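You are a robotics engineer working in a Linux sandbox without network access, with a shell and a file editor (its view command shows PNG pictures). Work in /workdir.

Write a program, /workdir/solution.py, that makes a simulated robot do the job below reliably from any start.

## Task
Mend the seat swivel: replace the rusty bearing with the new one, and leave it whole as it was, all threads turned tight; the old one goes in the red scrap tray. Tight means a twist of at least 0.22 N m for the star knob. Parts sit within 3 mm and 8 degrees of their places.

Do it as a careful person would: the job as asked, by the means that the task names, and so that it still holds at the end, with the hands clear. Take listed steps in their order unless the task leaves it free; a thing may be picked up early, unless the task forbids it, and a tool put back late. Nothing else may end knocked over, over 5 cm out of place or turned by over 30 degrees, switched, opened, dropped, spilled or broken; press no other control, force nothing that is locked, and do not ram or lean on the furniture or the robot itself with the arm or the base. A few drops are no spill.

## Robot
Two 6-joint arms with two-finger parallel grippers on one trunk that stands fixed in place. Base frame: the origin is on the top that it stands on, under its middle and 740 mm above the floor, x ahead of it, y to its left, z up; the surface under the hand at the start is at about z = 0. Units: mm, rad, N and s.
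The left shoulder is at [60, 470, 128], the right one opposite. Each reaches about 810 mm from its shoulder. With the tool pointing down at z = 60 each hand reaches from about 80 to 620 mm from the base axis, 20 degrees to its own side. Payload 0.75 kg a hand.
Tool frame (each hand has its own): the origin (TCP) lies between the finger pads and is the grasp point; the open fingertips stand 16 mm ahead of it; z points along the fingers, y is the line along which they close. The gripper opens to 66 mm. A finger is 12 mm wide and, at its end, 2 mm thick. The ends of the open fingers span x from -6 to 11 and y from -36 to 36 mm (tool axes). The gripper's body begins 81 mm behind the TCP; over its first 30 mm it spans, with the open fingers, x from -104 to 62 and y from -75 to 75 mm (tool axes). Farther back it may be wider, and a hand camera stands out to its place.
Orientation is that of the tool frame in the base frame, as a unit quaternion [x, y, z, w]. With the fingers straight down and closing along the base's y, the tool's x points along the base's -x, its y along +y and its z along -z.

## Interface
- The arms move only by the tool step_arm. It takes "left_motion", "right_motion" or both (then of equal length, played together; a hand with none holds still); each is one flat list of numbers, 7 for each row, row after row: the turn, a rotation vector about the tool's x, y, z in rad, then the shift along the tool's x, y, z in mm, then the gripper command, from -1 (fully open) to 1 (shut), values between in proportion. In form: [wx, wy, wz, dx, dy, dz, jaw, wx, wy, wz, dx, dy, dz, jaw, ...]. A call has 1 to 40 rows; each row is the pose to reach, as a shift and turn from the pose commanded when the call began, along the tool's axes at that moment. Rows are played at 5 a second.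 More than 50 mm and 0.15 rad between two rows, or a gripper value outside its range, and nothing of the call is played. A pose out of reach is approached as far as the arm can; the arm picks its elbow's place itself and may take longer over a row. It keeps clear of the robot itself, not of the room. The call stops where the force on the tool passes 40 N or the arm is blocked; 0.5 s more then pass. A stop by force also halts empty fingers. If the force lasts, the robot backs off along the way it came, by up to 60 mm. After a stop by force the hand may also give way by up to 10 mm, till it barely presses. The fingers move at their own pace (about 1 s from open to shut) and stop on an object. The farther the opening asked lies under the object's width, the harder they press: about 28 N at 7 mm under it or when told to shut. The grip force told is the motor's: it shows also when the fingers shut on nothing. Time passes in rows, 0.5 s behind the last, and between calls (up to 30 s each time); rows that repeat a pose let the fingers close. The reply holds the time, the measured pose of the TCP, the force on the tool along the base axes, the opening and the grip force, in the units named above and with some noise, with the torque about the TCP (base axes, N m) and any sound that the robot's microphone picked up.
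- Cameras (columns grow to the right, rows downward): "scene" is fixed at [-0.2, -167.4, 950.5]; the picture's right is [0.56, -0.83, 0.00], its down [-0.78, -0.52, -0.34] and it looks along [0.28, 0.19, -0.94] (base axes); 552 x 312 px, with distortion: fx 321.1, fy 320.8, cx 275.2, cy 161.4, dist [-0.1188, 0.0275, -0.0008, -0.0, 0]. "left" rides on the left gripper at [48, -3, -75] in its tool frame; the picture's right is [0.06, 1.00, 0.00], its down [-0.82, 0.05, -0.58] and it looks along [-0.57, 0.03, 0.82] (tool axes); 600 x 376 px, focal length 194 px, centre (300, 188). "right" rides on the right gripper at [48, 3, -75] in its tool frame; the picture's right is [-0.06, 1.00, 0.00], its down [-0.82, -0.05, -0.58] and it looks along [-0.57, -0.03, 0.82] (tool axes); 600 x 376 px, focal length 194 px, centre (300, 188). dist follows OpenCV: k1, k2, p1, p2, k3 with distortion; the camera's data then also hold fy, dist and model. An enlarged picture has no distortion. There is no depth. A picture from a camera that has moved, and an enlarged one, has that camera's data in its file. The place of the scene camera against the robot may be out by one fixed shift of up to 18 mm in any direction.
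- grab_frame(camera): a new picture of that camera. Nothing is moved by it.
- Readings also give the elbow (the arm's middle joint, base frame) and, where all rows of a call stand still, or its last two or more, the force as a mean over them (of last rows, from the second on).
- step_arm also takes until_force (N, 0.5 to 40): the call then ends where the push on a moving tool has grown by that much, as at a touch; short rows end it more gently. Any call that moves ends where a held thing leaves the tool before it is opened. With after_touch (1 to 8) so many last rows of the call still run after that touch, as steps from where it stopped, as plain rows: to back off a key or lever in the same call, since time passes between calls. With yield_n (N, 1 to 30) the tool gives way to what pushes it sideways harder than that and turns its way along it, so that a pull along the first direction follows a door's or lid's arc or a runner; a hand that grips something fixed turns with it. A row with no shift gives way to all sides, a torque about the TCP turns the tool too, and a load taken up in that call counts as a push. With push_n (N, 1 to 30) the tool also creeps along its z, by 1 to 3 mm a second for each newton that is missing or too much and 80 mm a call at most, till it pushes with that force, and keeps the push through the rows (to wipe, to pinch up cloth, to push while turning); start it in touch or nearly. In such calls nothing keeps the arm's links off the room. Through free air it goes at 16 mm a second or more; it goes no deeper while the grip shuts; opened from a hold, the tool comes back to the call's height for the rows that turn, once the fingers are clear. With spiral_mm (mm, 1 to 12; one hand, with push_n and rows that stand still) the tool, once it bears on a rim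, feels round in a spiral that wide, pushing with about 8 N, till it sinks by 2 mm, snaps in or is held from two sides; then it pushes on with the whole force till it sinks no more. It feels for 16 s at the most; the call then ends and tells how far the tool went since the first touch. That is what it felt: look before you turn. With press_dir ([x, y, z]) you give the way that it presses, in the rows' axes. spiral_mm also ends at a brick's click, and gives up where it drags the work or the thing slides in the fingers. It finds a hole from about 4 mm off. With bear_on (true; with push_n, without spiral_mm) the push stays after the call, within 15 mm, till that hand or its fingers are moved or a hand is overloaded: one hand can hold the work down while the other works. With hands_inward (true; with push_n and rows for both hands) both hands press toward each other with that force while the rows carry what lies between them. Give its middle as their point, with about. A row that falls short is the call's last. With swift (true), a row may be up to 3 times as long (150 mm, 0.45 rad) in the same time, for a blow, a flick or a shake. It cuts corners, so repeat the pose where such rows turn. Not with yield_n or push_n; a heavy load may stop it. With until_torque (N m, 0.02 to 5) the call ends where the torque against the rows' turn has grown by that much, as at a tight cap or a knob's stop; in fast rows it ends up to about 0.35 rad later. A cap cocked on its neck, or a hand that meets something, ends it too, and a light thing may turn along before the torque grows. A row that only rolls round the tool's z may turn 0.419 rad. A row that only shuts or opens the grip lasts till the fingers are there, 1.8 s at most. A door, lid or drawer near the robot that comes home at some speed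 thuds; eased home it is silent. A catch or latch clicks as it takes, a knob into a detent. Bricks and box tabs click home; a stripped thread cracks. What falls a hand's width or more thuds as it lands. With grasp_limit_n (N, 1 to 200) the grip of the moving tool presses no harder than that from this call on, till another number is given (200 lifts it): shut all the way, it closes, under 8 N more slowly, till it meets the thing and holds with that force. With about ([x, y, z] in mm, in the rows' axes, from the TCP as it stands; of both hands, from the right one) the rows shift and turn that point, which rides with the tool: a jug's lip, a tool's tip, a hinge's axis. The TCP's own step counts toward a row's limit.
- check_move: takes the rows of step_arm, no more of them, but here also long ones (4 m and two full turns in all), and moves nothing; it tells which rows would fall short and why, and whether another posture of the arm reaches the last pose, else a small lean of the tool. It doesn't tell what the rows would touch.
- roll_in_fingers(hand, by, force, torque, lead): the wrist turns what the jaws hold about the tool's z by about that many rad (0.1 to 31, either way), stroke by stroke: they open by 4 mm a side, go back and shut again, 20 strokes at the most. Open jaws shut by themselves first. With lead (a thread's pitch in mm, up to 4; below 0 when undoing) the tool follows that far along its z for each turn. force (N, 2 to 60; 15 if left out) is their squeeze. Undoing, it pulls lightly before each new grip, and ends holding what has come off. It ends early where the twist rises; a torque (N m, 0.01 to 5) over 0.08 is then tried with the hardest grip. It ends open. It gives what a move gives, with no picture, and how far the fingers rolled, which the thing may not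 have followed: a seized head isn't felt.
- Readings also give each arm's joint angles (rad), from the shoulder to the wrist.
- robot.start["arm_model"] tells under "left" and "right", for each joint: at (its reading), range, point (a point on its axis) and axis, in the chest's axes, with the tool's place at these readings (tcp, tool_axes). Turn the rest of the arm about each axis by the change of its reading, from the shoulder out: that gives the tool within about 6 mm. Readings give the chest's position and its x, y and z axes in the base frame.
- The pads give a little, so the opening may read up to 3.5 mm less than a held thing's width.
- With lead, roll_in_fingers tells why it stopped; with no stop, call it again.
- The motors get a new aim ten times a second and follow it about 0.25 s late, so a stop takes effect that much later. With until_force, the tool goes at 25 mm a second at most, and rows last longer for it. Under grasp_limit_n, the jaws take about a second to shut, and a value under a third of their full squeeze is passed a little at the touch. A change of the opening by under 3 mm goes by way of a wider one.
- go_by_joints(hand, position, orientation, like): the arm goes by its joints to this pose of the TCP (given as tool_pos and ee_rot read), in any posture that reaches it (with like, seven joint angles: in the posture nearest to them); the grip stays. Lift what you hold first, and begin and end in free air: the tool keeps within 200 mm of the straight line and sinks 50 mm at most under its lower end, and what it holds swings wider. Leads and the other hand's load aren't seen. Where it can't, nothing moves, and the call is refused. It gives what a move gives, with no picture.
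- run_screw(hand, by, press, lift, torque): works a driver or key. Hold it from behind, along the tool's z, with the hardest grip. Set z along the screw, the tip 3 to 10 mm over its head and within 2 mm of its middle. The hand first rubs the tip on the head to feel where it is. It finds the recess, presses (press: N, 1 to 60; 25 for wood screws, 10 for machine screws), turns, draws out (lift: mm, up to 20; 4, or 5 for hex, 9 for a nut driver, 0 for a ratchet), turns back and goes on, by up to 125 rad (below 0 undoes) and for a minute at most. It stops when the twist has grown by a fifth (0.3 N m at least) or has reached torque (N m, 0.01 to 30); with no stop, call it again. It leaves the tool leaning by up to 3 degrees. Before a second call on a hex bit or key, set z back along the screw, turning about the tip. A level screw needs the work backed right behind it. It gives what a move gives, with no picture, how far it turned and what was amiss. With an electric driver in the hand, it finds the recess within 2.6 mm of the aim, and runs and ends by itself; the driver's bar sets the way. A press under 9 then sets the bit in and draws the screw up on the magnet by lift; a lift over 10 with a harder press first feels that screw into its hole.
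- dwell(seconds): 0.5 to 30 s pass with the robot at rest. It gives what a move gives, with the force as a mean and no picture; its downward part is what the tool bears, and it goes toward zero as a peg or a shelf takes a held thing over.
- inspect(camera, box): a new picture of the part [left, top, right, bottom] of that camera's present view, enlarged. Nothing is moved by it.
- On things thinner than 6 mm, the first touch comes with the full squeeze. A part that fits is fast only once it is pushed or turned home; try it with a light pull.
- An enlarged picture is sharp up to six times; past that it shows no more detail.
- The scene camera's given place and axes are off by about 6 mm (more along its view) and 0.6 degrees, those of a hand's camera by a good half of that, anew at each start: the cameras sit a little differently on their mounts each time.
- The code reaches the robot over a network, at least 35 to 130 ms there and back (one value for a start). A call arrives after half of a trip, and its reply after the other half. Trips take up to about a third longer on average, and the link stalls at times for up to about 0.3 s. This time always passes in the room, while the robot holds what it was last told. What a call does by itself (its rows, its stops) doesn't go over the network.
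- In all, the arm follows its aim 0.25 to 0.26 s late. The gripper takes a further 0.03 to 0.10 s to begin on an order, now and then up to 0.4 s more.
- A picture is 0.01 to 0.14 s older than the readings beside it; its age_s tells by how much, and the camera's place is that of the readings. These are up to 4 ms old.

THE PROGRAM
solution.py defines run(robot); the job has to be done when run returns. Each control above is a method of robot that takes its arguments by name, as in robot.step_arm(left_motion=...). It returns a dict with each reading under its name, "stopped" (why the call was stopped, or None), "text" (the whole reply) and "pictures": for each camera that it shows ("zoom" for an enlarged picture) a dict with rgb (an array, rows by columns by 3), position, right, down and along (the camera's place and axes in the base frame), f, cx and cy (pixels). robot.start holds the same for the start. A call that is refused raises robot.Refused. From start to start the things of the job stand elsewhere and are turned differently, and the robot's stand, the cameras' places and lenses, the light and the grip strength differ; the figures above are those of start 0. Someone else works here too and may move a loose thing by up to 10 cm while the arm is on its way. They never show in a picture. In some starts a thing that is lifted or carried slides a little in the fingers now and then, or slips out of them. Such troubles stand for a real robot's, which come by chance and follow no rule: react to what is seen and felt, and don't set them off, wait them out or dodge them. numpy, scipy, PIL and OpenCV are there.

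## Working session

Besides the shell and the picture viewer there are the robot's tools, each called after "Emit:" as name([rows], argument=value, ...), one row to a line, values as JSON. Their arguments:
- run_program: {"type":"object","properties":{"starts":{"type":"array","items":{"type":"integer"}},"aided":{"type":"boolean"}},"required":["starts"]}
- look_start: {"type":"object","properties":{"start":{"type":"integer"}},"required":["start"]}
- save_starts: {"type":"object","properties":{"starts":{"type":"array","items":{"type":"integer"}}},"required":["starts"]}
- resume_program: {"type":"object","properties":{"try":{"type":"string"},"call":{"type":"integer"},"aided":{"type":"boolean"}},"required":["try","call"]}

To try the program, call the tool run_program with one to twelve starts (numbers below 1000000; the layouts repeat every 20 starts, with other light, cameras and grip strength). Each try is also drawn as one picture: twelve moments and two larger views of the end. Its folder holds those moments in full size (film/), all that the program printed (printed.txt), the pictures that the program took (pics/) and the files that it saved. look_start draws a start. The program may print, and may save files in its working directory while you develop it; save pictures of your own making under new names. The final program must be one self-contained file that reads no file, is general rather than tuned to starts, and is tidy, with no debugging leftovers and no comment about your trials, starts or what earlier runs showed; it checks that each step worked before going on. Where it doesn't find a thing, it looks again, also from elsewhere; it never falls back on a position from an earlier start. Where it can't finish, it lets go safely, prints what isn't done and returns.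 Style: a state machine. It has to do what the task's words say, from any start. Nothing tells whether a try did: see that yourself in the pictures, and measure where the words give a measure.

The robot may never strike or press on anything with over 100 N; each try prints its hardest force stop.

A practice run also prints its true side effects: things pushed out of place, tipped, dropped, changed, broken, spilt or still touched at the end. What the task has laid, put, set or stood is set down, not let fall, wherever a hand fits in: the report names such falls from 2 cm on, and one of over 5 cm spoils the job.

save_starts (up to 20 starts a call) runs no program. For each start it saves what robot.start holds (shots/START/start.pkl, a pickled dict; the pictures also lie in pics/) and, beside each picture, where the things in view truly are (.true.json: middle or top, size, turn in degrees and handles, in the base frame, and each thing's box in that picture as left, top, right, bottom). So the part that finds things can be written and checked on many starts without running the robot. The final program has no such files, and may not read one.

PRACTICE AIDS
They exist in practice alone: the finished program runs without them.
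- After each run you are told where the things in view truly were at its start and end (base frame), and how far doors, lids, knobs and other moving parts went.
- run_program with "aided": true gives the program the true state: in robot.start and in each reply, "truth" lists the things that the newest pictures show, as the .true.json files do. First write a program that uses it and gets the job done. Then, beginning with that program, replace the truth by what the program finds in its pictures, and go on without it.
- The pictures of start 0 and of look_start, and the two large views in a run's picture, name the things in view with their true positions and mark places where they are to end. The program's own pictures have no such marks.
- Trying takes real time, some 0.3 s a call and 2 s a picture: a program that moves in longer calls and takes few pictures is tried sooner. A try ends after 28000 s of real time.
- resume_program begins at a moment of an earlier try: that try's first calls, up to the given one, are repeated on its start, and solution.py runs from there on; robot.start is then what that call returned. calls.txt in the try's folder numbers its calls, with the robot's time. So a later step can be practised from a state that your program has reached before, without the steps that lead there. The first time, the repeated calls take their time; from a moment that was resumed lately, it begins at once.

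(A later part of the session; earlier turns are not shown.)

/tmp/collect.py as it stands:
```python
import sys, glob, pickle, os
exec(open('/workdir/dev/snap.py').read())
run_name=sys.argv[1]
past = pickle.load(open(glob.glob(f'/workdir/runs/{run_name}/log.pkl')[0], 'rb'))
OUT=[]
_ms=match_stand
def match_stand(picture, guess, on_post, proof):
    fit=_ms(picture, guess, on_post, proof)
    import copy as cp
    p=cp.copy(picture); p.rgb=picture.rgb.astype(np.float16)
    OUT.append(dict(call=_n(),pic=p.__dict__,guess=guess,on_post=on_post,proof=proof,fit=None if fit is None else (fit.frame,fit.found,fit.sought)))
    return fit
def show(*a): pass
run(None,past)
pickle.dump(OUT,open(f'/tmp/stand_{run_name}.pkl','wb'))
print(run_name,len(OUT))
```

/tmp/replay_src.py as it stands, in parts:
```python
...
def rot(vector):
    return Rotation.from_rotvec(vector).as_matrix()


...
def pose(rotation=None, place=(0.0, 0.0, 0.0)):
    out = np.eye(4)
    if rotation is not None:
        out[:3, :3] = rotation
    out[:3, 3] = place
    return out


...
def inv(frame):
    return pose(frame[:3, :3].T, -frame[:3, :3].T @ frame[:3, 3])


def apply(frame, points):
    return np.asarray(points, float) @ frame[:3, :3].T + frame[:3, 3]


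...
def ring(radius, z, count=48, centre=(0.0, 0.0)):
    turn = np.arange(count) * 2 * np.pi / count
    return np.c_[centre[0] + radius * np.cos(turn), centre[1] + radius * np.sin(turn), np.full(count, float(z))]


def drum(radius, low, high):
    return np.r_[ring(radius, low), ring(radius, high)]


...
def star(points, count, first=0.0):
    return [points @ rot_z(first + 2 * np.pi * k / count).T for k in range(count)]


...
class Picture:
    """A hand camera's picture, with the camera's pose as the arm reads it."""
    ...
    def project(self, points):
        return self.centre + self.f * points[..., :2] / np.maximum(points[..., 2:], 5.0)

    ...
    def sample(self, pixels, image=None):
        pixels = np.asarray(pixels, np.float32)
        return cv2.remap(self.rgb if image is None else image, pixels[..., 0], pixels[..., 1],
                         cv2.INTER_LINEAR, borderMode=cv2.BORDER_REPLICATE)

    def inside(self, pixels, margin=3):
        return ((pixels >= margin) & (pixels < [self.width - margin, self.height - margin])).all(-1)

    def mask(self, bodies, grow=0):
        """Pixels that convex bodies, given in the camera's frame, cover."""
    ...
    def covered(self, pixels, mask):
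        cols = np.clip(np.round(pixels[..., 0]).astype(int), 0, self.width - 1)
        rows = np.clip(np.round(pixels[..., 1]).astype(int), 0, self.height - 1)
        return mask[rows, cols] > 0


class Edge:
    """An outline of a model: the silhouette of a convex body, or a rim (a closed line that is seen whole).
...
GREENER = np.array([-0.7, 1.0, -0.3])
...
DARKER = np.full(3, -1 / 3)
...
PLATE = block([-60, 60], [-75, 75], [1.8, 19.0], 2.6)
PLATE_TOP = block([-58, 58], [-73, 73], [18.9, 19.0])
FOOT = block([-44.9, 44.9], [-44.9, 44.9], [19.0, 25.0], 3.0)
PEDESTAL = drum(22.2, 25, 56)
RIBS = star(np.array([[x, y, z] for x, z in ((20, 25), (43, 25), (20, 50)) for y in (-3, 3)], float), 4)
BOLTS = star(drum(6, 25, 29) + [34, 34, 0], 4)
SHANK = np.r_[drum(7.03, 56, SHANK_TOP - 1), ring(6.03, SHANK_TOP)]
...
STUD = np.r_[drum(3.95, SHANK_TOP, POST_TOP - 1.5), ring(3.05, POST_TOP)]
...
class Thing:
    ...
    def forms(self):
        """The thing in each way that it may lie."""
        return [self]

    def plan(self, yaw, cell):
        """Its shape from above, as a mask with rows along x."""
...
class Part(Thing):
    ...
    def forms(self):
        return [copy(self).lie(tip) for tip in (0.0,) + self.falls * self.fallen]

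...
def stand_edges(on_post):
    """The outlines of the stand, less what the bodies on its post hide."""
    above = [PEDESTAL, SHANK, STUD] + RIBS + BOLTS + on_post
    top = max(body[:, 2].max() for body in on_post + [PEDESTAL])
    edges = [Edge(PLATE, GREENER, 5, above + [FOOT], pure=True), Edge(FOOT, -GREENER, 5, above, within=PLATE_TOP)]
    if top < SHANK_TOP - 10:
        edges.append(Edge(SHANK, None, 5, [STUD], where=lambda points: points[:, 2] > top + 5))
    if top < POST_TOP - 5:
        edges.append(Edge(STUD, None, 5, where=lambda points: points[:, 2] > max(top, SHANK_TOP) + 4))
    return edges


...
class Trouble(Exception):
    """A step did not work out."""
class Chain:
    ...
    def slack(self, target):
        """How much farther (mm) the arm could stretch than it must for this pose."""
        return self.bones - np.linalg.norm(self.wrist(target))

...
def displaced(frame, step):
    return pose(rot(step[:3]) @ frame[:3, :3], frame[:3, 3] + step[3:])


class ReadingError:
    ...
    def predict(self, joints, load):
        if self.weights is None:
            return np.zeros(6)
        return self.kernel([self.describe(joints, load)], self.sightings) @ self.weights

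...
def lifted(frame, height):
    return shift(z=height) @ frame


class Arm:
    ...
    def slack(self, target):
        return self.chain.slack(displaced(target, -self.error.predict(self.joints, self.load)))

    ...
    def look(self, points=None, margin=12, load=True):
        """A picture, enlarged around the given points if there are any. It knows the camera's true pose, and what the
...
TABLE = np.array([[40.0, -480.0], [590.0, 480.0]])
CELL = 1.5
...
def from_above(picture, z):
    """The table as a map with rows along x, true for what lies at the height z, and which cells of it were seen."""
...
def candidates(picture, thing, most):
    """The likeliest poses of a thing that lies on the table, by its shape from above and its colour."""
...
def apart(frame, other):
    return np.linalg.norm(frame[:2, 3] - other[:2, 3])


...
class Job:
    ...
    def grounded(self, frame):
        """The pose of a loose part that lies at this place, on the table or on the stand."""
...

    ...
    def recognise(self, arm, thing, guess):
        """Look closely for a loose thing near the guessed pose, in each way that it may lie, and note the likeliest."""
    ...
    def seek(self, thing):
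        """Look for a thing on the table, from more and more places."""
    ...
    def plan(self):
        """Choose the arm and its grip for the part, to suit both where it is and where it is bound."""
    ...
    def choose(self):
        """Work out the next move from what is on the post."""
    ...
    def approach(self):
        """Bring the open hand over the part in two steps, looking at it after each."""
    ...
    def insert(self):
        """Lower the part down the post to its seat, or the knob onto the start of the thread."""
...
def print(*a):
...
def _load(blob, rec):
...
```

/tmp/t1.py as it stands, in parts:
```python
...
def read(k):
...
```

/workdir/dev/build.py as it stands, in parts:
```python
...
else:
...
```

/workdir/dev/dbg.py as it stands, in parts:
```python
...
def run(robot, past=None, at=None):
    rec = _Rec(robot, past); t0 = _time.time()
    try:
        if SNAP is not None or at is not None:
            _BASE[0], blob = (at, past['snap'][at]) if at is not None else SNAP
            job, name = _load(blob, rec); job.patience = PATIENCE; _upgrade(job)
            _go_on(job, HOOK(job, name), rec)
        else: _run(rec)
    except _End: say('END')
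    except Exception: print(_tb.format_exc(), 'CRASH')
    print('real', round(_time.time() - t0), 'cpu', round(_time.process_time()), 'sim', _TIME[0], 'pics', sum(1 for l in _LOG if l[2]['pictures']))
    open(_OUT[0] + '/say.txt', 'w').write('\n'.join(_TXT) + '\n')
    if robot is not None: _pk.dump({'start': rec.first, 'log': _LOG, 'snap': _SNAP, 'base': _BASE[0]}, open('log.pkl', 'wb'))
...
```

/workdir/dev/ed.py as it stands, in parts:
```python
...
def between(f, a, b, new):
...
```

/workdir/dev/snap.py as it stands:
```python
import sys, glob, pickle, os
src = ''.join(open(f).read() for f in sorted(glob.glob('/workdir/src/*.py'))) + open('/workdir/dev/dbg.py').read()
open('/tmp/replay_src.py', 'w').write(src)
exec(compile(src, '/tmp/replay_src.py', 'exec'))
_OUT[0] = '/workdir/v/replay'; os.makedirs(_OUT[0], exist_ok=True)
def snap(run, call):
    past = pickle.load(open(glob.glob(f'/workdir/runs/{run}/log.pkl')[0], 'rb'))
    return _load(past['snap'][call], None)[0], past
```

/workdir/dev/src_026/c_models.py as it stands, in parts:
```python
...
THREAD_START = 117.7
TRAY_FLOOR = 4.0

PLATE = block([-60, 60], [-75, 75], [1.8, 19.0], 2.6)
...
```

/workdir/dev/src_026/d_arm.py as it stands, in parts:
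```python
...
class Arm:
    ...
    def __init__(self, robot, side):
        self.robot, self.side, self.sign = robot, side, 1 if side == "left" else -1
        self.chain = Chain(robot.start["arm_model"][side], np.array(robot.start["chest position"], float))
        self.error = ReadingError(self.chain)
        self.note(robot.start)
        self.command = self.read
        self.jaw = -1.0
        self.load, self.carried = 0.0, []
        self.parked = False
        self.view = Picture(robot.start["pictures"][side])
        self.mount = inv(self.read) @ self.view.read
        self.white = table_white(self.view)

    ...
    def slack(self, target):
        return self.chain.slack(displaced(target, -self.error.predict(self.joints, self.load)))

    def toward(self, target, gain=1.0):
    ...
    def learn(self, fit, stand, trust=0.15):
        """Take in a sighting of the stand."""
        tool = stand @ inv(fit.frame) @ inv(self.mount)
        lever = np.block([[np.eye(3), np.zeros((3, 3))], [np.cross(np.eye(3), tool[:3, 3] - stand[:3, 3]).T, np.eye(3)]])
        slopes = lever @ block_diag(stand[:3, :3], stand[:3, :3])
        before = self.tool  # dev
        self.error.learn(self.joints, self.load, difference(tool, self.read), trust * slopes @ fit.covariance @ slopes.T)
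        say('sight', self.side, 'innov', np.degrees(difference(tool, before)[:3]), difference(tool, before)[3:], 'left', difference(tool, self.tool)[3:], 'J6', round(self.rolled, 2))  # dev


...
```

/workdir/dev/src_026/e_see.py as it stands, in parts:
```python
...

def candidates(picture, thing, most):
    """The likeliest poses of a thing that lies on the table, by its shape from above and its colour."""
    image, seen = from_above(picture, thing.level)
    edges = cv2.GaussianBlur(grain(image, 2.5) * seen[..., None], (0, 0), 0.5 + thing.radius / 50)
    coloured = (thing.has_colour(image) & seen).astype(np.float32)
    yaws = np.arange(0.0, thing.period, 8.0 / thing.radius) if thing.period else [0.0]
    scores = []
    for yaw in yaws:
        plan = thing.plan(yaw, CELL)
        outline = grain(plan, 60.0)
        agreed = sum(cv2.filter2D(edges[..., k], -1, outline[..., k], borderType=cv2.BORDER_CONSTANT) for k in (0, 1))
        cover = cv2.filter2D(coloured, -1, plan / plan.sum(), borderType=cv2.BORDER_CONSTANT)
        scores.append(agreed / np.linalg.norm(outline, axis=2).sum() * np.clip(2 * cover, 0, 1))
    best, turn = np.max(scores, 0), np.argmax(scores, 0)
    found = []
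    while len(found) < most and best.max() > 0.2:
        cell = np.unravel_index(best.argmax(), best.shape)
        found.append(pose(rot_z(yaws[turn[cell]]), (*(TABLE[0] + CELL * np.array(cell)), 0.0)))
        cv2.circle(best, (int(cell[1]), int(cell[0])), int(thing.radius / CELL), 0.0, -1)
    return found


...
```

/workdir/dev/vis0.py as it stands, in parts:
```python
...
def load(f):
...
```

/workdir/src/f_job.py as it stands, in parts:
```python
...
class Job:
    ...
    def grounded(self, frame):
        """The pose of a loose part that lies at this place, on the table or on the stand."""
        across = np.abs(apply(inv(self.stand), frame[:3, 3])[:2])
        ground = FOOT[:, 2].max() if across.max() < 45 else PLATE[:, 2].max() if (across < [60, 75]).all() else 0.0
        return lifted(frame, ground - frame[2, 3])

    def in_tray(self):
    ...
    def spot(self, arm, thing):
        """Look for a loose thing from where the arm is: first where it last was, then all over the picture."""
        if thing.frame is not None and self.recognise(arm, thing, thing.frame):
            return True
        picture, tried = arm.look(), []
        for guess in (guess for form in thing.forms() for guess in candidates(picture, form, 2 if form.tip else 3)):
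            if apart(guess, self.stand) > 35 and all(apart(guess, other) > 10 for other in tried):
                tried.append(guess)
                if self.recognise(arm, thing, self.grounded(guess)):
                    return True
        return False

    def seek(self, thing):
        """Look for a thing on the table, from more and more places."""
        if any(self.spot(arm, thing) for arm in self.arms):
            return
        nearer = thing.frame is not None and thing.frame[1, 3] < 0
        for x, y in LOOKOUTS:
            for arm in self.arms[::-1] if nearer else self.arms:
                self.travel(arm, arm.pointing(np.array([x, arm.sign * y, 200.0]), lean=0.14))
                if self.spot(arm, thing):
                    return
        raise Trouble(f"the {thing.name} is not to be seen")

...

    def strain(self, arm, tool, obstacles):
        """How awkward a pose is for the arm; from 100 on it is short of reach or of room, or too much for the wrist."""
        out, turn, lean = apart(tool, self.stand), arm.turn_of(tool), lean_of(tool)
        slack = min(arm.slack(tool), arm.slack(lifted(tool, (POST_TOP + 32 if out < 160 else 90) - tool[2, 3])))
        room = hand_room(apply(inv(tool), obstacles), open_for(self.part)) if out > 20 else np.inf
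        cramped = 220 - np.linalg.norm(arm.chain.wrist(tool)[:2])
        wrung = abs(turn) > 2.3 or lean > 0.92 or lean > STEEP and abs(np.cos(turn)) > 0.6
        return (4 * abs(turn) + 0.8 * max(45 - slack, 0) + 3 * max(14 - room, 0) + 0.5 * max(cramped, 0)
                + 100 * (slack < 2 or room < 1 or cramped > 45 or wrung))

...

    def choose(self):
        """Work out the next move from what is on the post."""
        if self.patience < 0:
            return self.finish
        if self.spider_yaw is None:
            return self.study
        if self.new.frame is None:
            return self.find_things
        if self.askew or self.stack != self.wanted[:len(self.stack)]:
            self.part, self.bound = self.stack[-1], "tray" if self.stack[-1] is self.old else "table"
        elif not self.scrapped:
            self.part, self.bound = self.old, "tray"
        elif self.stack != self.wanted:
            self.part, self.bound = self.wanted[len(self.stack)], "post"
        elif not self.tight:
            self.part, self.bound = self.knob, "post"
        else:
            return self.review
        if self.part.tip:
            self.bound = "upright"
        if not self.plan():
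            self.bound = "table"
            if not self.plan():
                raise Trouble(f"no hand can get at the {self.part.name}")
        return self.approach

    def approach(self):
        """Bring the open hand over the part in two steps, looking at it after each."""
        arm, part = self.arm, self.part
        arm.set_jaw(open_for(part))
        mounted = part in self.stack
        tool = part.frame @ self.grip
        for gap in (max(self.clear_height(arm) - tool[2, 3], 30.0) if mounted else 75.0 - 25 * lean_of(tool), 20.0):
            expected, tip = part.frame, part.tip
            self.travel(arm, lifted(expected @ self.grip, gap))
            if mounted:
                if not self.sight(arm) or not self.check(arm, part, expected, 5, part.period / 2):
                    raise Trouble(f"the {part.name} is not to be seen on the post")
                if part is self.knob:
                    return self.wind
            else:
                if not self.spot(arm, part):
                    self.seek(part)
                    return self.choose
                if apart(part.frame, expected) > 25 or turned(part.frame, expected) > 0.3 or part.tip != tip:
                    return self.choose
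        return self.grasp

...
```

View /workdir/v/m.png

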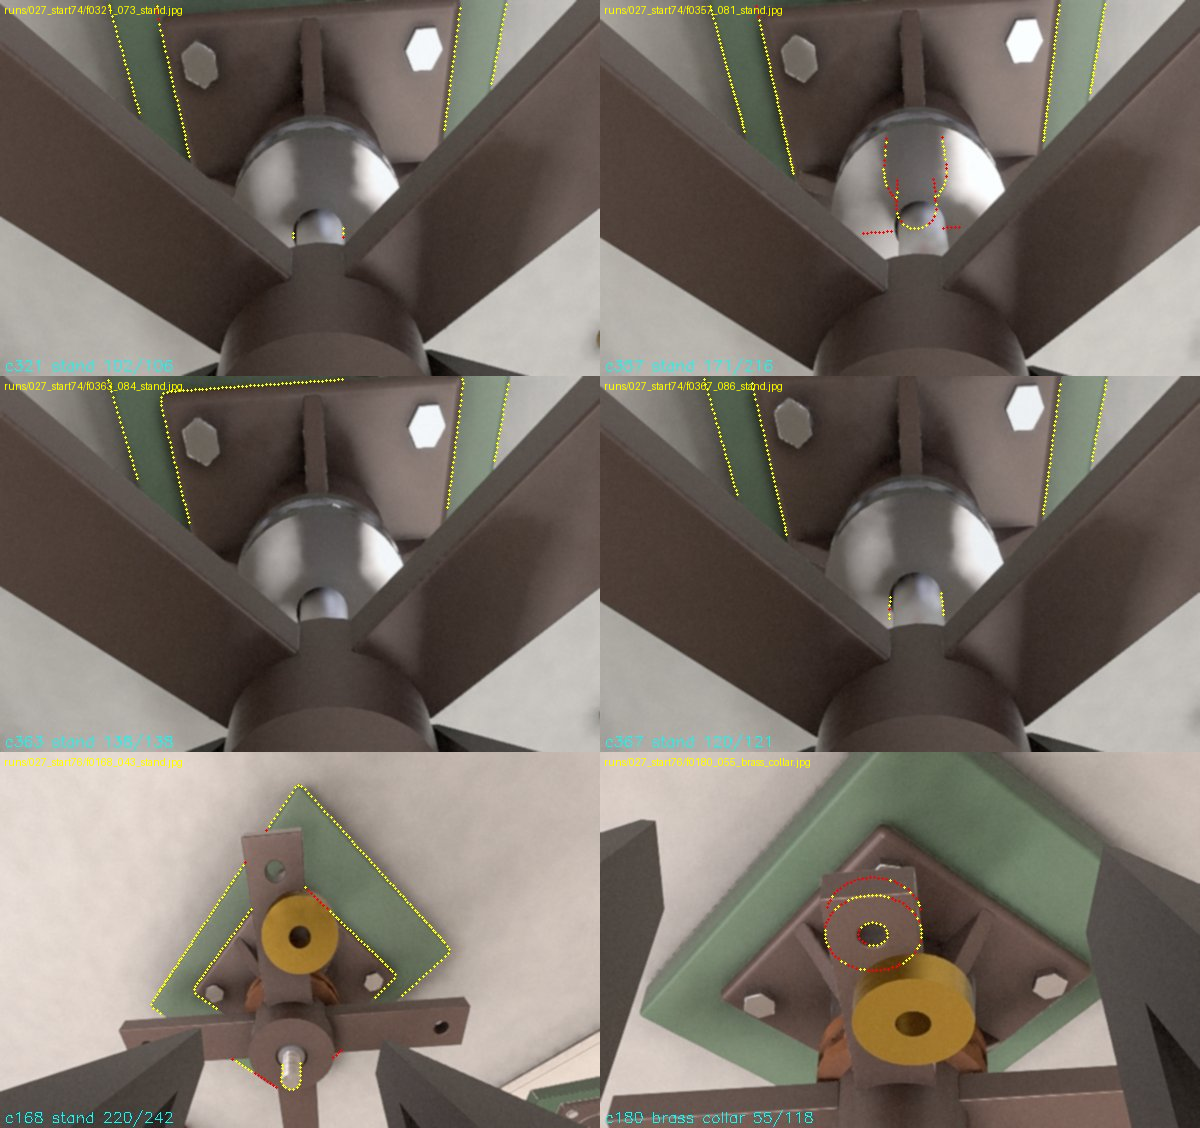

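```bash
cd /workdir && cat > /tmp/t_bolt.py <<'EOF'
exec(open('/workdir/dev/snap.py').read())
rows=[]
for f in sorted(glob.glob('/tmp/stand_*.pkl'))[:4]:
    recs=pickle.load(open(f,'rb')); tiles=[]
    for sx,sy in ((1,1),(-1,1),(-1,-1),(1,-1)):
        best=[]
        for r in recs:
            if not r['fit'] or r['fit'][1]/r['fit'][2]<0.96: continue
            p=Picture.__new__(Picture); p.__dict__=dict(r['pic']); p.rgb=p.rgb.astype(np.float32)
            fr=r['fit'][0]
            xs,ys=np.meshgrid(np.arange(-12,12,.08)+34*sx,np.arange(-12,12,.08)+34*sy,indexing='ij')
            q=p.project(apply(fr,np.stack([xs,ys,np.full(xs.shape,29.)],-1)))
            hid=p.mask(p.hand+[apply(fr,b) for b in r['on_post']+[PEDESTAL,SHANK]],2)
            if p.inside(q).all() and p.covered(q,hid)[50:-50,50:-50].mean()<0.02: best.append(p.sample(q))
        im=np.mean(best,0) if best else np.zeros((300,300,3))
        im=(np.clip(im/255,0,1)**.7*255).astype(np.uint8)[:,:,::-1].copy()
        cv2.circle(im,(150,150),int(6/.08),(0,255,255),1); cv2.putText(im,f'{sx},{sy} n={len(best)}',(3,14),0,.5,(255,255,0))
        tiles.append(im)
    rows.append(np.hstack(tiles))
cv2.imwrite('/workdir/v/m.png',np.vstack(rows[:3]))
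EOF
python /tmp/t_bolt.py; cp $(ls runs/027_start74/f0315*) v/a.jpg
```

```text
(no output)
```

View /workdir/v/m.png

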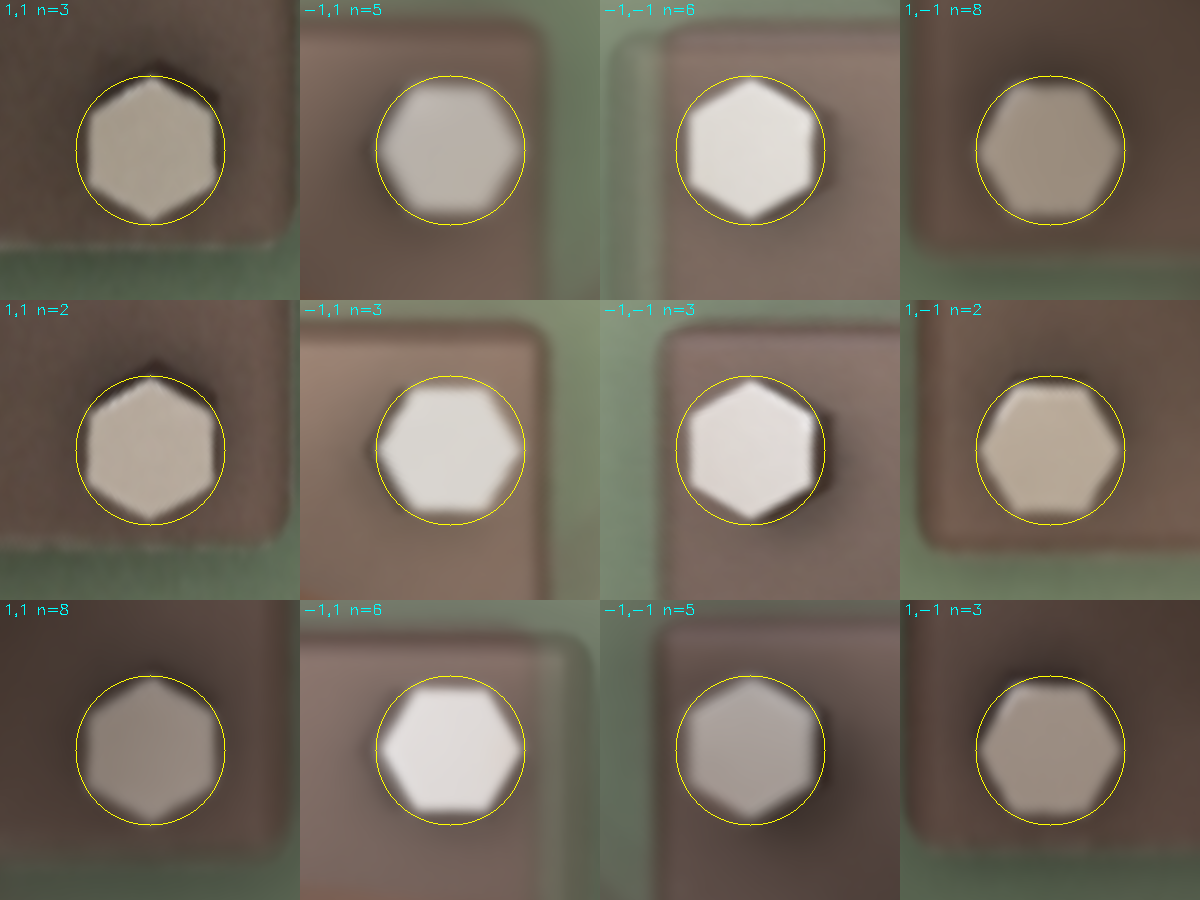

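View /workdir/v/a.jpg

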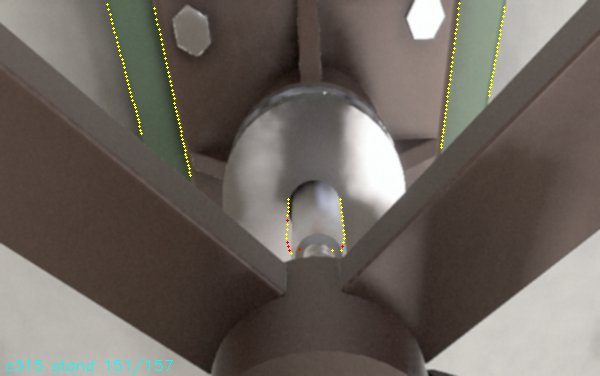

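```bash
cd /workdir && python /tmp/collect.py 027_start74 | tail -1 && python - <<'EOF'
import sys; sys.path.insert(0,'dev'); from ed import *
sub(C,'BOLTS = star(drum(6, 25, 29) + [34, 34, 0], 4)','BOLTS = star(np.r_[ring(5.8, 29, 6), ring(5.8, 25, 6)] + [34, 34, 0], 4)')
sub(C,'''    above = [PEDESTAL, SHANK, STUD] + RIBS + BOLTS + on_post
''','''    above = [PEDESTAL, SHANK, STUD] + RIBS + on_post
''')
sub(C,'''    edges = [Edge(PLATE, GREENER, 5, above + [FOOT], pure=True), Edge(FOOT, -GREENER, 5, above, within=PLATE_TOP)]
''','''    edges = [Edge(PLATE, GREENER, 5, above + BOLTS + [FOOT], pure=True),
             Edge(FOOT, -GREENER, 5, above + BOLTS, within=PLATE_TOP)]
    edges += [Edge(bolt[:6], -DARKER, 6, above) for bolt in BOLTS]
''')
EOF
cat > /tmp/t_stand.py <<'EOF'
import sys, glob, pickle, os, time
exec(open('/workdir/dev/snap.py').read())
def show(*a): pass
recs=[dict(r,run=f[-6:-4]) for f in sorted(glob.glob('/tmp/stand_*.pkl')) for r in pickle.load(open(f,'rb'))][int(os.environ['K'])::2]
rng=np.random.default_rng(1); res=[]; t=time.time(); sh=[]; ds=[]; bo=[]
for r in recs:
    p=Picture.__new__(Picture); p.__dict__=dict(r['pic']); p.rgb=p.rgb.astype(np.float32)
    fit=match_stand(p,r['guess'],r['on_post'],0.3); sh.append(fit.share); truth=fit.frame
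    hit=fit.marks
    if r['fit']:
        d=apply(fit.frame,[0,0,110])-apply(r['fit'][0],[0,0,110]); ds.append(np.linalg.norm(d))
        if ds[-1]>0.8 or fit.share<0.88: print(r['run'],r['call'],'moved',d,r['fit'][1:],fit.found,fit.sought,'vs guess',apply(fit.frame,[0,0,110])-apply(inv(p.camera)@r['guess'],[0,0,110]))
    for k in range(1):
        e=pose(rot(rng.normal(0,0.03,3)),rng.normal(0,6,3))
        fit=match_stand(p,p.camera@e@truth,r['on_post'],0.75)
        if fit is None: res.append('none'); continue
        d=np.linalg.norm(apply(fit.frame,[0,0,110])-apply(truth,[0,0,110]))
        res.append('ok' if d<1.5 else 'WRONG')
        if d>=1.5: print('wrong',r['run'],r['call'],round(d,1),round(fit.share,2))
print({k:res.count(k) for k in set(res)},'shares',np.percentile(sh,[0,2,5,10,25,50]),'moved',np.percentile(ds,[50,90,99]),round((time.time()-t)/len(res),2),'s')
EOF
K=0 python /tmp/t_stand.py > /tmp/o1 2>&1 & K=1 python /tmp/t_stand.py > /tmp/o2 2>&1; wait; cat /tmp/o1 /tmp/o2
```

```text
[556] 027_start74 47
[0] 51 19 moved [ 0.75  0.26 -0.16] (181, 210) 216 252 vs guess [ 4.33 -2.32 -4.64]
[0] wrong 51 321 17.8 0.76
[0] 74 315 moved [0.81 2.54 3.25] (151, 157) 194 197 vs guess [ 0.25  0.35 -0.34]
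[0] 74 337 moved [0.88 2.56 3.13] (122, 125) 197 202 vs guess [0.78 2.37 2.93]
[0] 74 357 moved [ 2.5  15.56 18.59] (171, 216) 199 205 vs guess [1.22 3.07 2.97]
[0] {'ok': 149, 'WRONG': 1} shares [0.86 0.93 0.94 0.95 0.97 0.98] moved [0.18 0.52 4.17] 0.35 s
[0] 51 17 moved [ 4.01 -2.04 -4.57] (141, 211) 217 258 vs guess [ 24.09   5.09 -12.6 ]
[0] 51 327 moved [0.58 0.39 0.75] (82, 82) 137 144 vs guess [ 0.19 -0.41 -0.45]
[0] 60 145 moved [ 4.66 -4.99  0.1 ] (209, 259) 296 298 vs guess [ 18.27  -0.95 -10.34]
[0] 60 153 moved [ 1.06  0.38 -0.03] (218, 235) 263 270 vs guess [ 4.17 -4.36  0.44]
[0] 74 321 moved [0.86 2.37 3.19] (102, 106) 200 205 vs guess [0.65 1.94 2.62]
[0] 74 342 moved [0.98 2.63 3.53] (103, 107) 196 199 vs guess [0.56 2.03 2.83]
[0] 74 359 moved [0.89 2.41 2.92] (125, 129) 202 209 vs guess [0.92 2.29 2.67]
[0] 74 367 moved [0.83 2.78 3.5 ] (120, 121) 174 180 vs guess [0.44 0.72 0.83]
[0] {'ok': 150} shares [0.84 0.93 0.94 0.95 0.97 0.98] moved [0.18 0.52 5.51] 0.37 s
```

```bash
cd /workdir && cat > /tmp/t_slack.py <<'EOF'
exec(open('/workdir/dev/snap.py').read())
for r in ('027_start11','027_start71','027_start76','027_start83'):
    past=pickle.load(open(f'/workdir/runs/{r}/log.pkl','rb'))
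    out=[]
    for k in sorted(past['snap']):
        job,name=_load(past['snap'][k],None)
        if name in('grasp','insert') and job.part and (job.part in job.stack or name=='insert'):
            a=job.arm; out.append(f"{a.side[0]}{a.chain.slack(a.read):.0f}/{a.chain.slack(a.read)-a.chain.slack(a.tool):.1f}")
    print(r,' '.join(out))
EOF
python /tmp/t_slack.py; grep -h "plan" runs/027_start11/say.txt | cut -c1-120
```

```text
[0] 027_start11 r15/-17.8 r13/-18.5 r12/-18.6 r11/-19.3 r11/-19.2 r11/-19.1 r10/-18.8 r11/-19.1 r64/-14.1 r62/-11.7 r54/-14.6 l48/28.8 r50/-11.4 r62/-14.1 r11/-16.5 r11/-17.4 r11/-17.2 r13/-16.9 r12/-17.3 r13/-17.3 r13/-17.2 r14/-17.1
[0] 027_start71 r20/-9.8 r11/-12.3 r10/-12.8 r10/-13.0 r10/-13.1 r9/-13.6 r8/-14.1 r8/-13.6 r42/-6.9 r62/-5.3 r54/-7.5 l54/14.7 r49/-5.2 r62/-6.5 r10/-10.4 r10/-10.3 r7/-11.7 r11/-11.0 r12/-10.8 r12/-10.8 r13/-11.0 r12/-11.1 r13/-10.8
[0] 027_start76 l40/-3.8 l49/-4.8 l47/-4.8 l47/-5.0 l48/-5.0 l45/-4.8 l46/-4.9 l45/-4.8 l73/-4.2
[0] 027_start83 r19/0.7 r22/-0.1 r23/-0.1 r24/-0.2 r24/-0.2 r21/-0.2 r22/-0.3 r21/-0.3 r52/4.2 r54/3.1 r64/4.1 l55/-8.9 l54/-9.5 r58/2.6 r51/4.1 r17/0.1 r22/-0.1 r23/-0.2 r22/-0.5 r22/-0.7 r23/-0.7 r24/-0.7 r24/-0.6
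[40] plan star knob table strain inf right False
[40] plan star knob table strain inf right False
[44] plan star knob table strain 29.3 right (np.float64(0.0), np.float64(-0.6))
[180] plan brass collar table strain 8.6 right (np.float64(0.25), np.float64(0.0))
[214] plan spider table strain 11.2 right (np.float64(0.25), np.float64(0.65))
[244] plan rusty bearing tray strain 26.2 right (np.float64(0.14), np.float64(0.0))
[279] plan new bearing post strain 6.6 left (np.float64(0.25), np.float64(0.0))
[330] plan spider post strain 9.9 right (np.float64(0.25), np.float64(0.0))
[382] plan brass collar post strain 7.5 right (np.float64(0.25), np.float64(0.0))
[430] plan star knob post strain 22.0 right (np.float64(0.0), np.float64(-0.0))
```

```bash
cd /workdir && python - <<'EOF'
import sys; sys.path.insert(0,'dev'); from ed import *
sub(D,'''        return self.chain.slack(displaced(target, -self.error.predict(self.joints, self.load)))
''','''        return self.chain.slack(target) + self.spare
''')
sub(D,'''        self.jaw = -1.0
''','''        self.jaw, self.spare = -1.0, 0.0
''')
sub(D,'''        """Take in a sighting of the stand."""''','''        """Take in a sighting of the stand, and note how much more reach the readings leave to spare than it seems."""''')
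sub(D,'''trust * slopes @ fit.covariance @ slopes.T)
''','''trust * slopes @ fit.covariance @ slopes.T)
        self.spare = self.chain.slack(self.read) - self.chain.slack(self.tool)
''')
sub(F,'slack < 2 or room < 1','slack < -8 or room < 1')
sub(C,'''TRAY_FLOOR = 4.0
''','''ARM_TOP = 84.0
TRAY_FLOOR = 4.0
''')
sub(F,'''        """The pose of a loose part that lies at this place, on the table or on the stand."""
''','''        """The pose of a loose part that lies about here: on the table, on the stand or on an arm of the spider."""
''')
sub(F,'''        return lifted(frame, ground - frame[2, 3])
''','''        return lifted(frame, (ARM_TOP if frame[2, 3] > 60 else ground) - frame[2, 3])
''')
sub(E,'''def candidates(picture, thing, most):
    """The likeliest poses of a thing that lies on the table, by its shape from above and its colour."""
    image, seen = from_above(picture, thing.level)
''','''def candidates(picture, thing, ground, most):
    """The likeliest poses of a thing that lies at the height `ground`, by its shape from above and its colour."""
    image, seen = from_above(picture, ground + thing.level)
''')
sub(E,'(*(TABLE[0] + CELL * np.array(cell)), 0.0)','(*(TABLE[0] + CELL * np.array(cell)), ground)')
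between(F,'        picture, tried = arm.look(), []','    def seek(','''        picture, tried = arm.look(), []
        for ground, farthest in [(0.0, np.inf)] + [(ARM_TOP, self.spider.radius)] * (thing.fallen and self.spider in self.stack):
            for guess in (guess for form in thing.forms() for guess in candidates(picture, form, ground, 2 if form.tip else 3)):
                if 25 < apart(guess, self.stand) < farthest and all(np.abs(guess - other)[:3, 3].max() > 10 for other in tried):
                    tried.append(guess)
                    if self.recognise(arm, thing, self.grounded(guess)):
                        return True
        return False

''')
between(F,'''    def choose(self):''','    def approach(self):','''    def choose(self):
        """Take up the most pressing move that a hand can make."""
        if self.patience < 0:
            return self.finish
        if self.spider_yaw is None:
            return self.study
        if self.new.frame is None:
            return self.find_things
        moves = self.moves()
        for self.part, self.bound in moves:
            if self.plan():
                return self.approach
        if moves:
            raise Trouble(f"no hand can get at the {self.part.name}")
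        return self.review

''')
sub(F,'''    def strain(self, arm, tool, obstacles):''','''    def moves(self):
        """What is to be done next, from what is on the post: pairs of a part and where it is bound, the best first.
        A part that has fallen onto the stand is cleared away first; one that can't go straight on is put down anew."""
        if self.askew or self.stack != self.wanted[:len(self.stack)]:
            part, bound = self.stack[-1], "tray" if self.stack[-1] is self.old else "table"
        elif not self.scrapped:
            part, bound = self.old, "tray"
        elif self.stack != self.wanted:
            part, bound = self.wanted[len(self.stack)], "post"
        elif not self.tight:
            part, bound = self.knob, "post"
        else:
            return []
        astray = [(other, "table") for other in self.wanted
                  if other is not part and other not in self.stack and apart(other.frame, self.stand) < 110]
        return astray + [(part, "upright" if part.tip else bound), (part, "table")]

    def strain(self, arm, tool, obstacles):''')
EOF
sed -i 's/_upgrade(job)$/_upgrade(job); _fill(job)/' dev/dbg.py && cat >> dev/dbg.py <<'EOF'
def _fill(job):
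    for a in job.arms:
        if not hasattr(a, 'spare'): a.spare = a.chain.slack(a.read) - a.chain.slack(a.tool)
    if not hasattr(job, 'reviewed'): job.reviewed = False
EOF
grep -n "_fill" dev/dbg.py; python dev/build.py dev stop=6 resume=027_start76:165
```

```text
82:            job, name = _load(blob, rec); job.patience = PATIENCE; _upgrade(job); _fill(job)
104:def _fill(job):
1831 lines
```

Emit:
resume_program(try="027_start76", call=165)

```text
start 76: the program ran to its end; ended at 716 s after 357 calls; force stops 0; side effects: none; picture: runs/028_start76/film.png
truly, at the start (base frame, mm): new bearing middle [266.0, 201.0, 8.0], turned 63.0 degrees; seat spider middle [349.0, 39.0, 86.0], turned -90.0 degrees; brass collar middle [349.0, 39.0, 105.0], turned -90.0 degrees; star knob middle [349.0, 38.0, 121.0], turned -90.0 degrees; rusty bearing middle [349.0, 39.0, 64.0], turned -90.0 degrees; scrap top [384.0, -204.0, 4.0], turned -103.0 degrees; red scrap tray middle [384.0, -204.0, 15.0], turned -103.0 degrees; swivel stand middle [349.0, 39.0, 60.0], turned -90.0 degrees; leaflet middle [636.0, 77.0, 133.0], turned -94.0 degrees
truly, at the end (base frame, mm): new bearing middle [349.0, 38.0, 64.0], turned 56.0 degrees; seat spider middle [349.0, 38.0, 86.0], turned -90.0 degrees; brass collar middle [349.0, 38.0, 105.0], turned 149.0 degrees; star knob middle [350.0, 40.0, 121.0], turned 46.0 degrees; rusty bearing middle [386.0, -198.0, 12.0], turned -170.0 degrees; scrap top [384.0, -202.0, 4.0], turned -103.0 degrees; red scrap tray middle [384.0, -202.0, 15.0], turned -103.0 degrees; yellow duster middle [278.0, 528.0, 25.0], its own corners [[383.0, 567.0, 5.0], [331.0, 483.0, 29.0], [223.0, 466.0, 39.0], [223.0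, 595.0, 61.0]], 21% lying open; cloth tub middle [389.0, 524.0, 40.0], turned -90.0 degrees; orange t-shirt middle [406.0, -579.0, 44.0], its own corners (two of the hem, then the upper outer ends) [[414.0, -673.0, 3.0], [388.0, -569.0, 2.0], [533.0, -660.0, 12.0], [347.0, -647.0, 1.0]], the middle of its top edge [438.0, -469.0, 4.0], 12% lying open; swivel stand middle [349.0, 39.0, 60.0], turned -90.0 degrees; green cloth middle [478.0, 533.0, 34.0], its own corners [[509.0, 529.0, 5.0], [455.0, 448.0, 7.0], [545.0, 455.0, 53.0], [495.0, 630.0, 62.0]], 26% lying open; yoke jig middle [657.0, -361.0, 59.0], turned -90.0 degrees
[522] left to do: []
[522] real 521 cpu 34 sim 715.6 pics 84
```

```bash
cd /workdir; ls; wc -l src/*; cat dev/build.py
```

```text
dev
pics
runs
shots
solution.py
src
start0
v
   81 src/a_geom.py
  227 src/b_fit.py
  210 src/c_models.py
  351 src/d_arm.py
  118 src/e_see.py
  734 src/f_job.py
 1721 total
"""build.py final | dev [stop=N] [resume=RUN:CALL] [extra=FILE]"""
import sys, glob, pickle, base64, zlib
src = ''.join(open(f).read() for f in sorted(glob.glob('/workdir/src/*.py')))
opt = dict(a.split('=') for a in sys.argv[2:])
if sys.argv[1] == 'final':
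    src = ''.join(l for l in src.splitlines(True) if not l.rstrip().endswith('# dev'))
else:
    src += open('/workdir/dev/dbg.py').read()
    if 'stop' in opt: src += f"STOP_AFTER = {opt['stop']}\n"
    if 'resume' in opt:
        r, n = opt['resume'].split(':')
        blob = pickle.load(open(glob.glob(f'/workdir/runs/{r}*/log.pkl')[0], 'rb'))['snap'][int(n)]
        src += f"import base64, zlib\nSNAP = ({n}, zlib.decompress(base64.b64decode({base64.b64encode(zlib.compress(blob))!r})))\n"
    if 'extra' in opt: src += open(opt['extra']).read()
open(opt.get('out', '/workdir/solution.py'), 'w').write(src)
print(len(src.splitlines()), 'lines')
```

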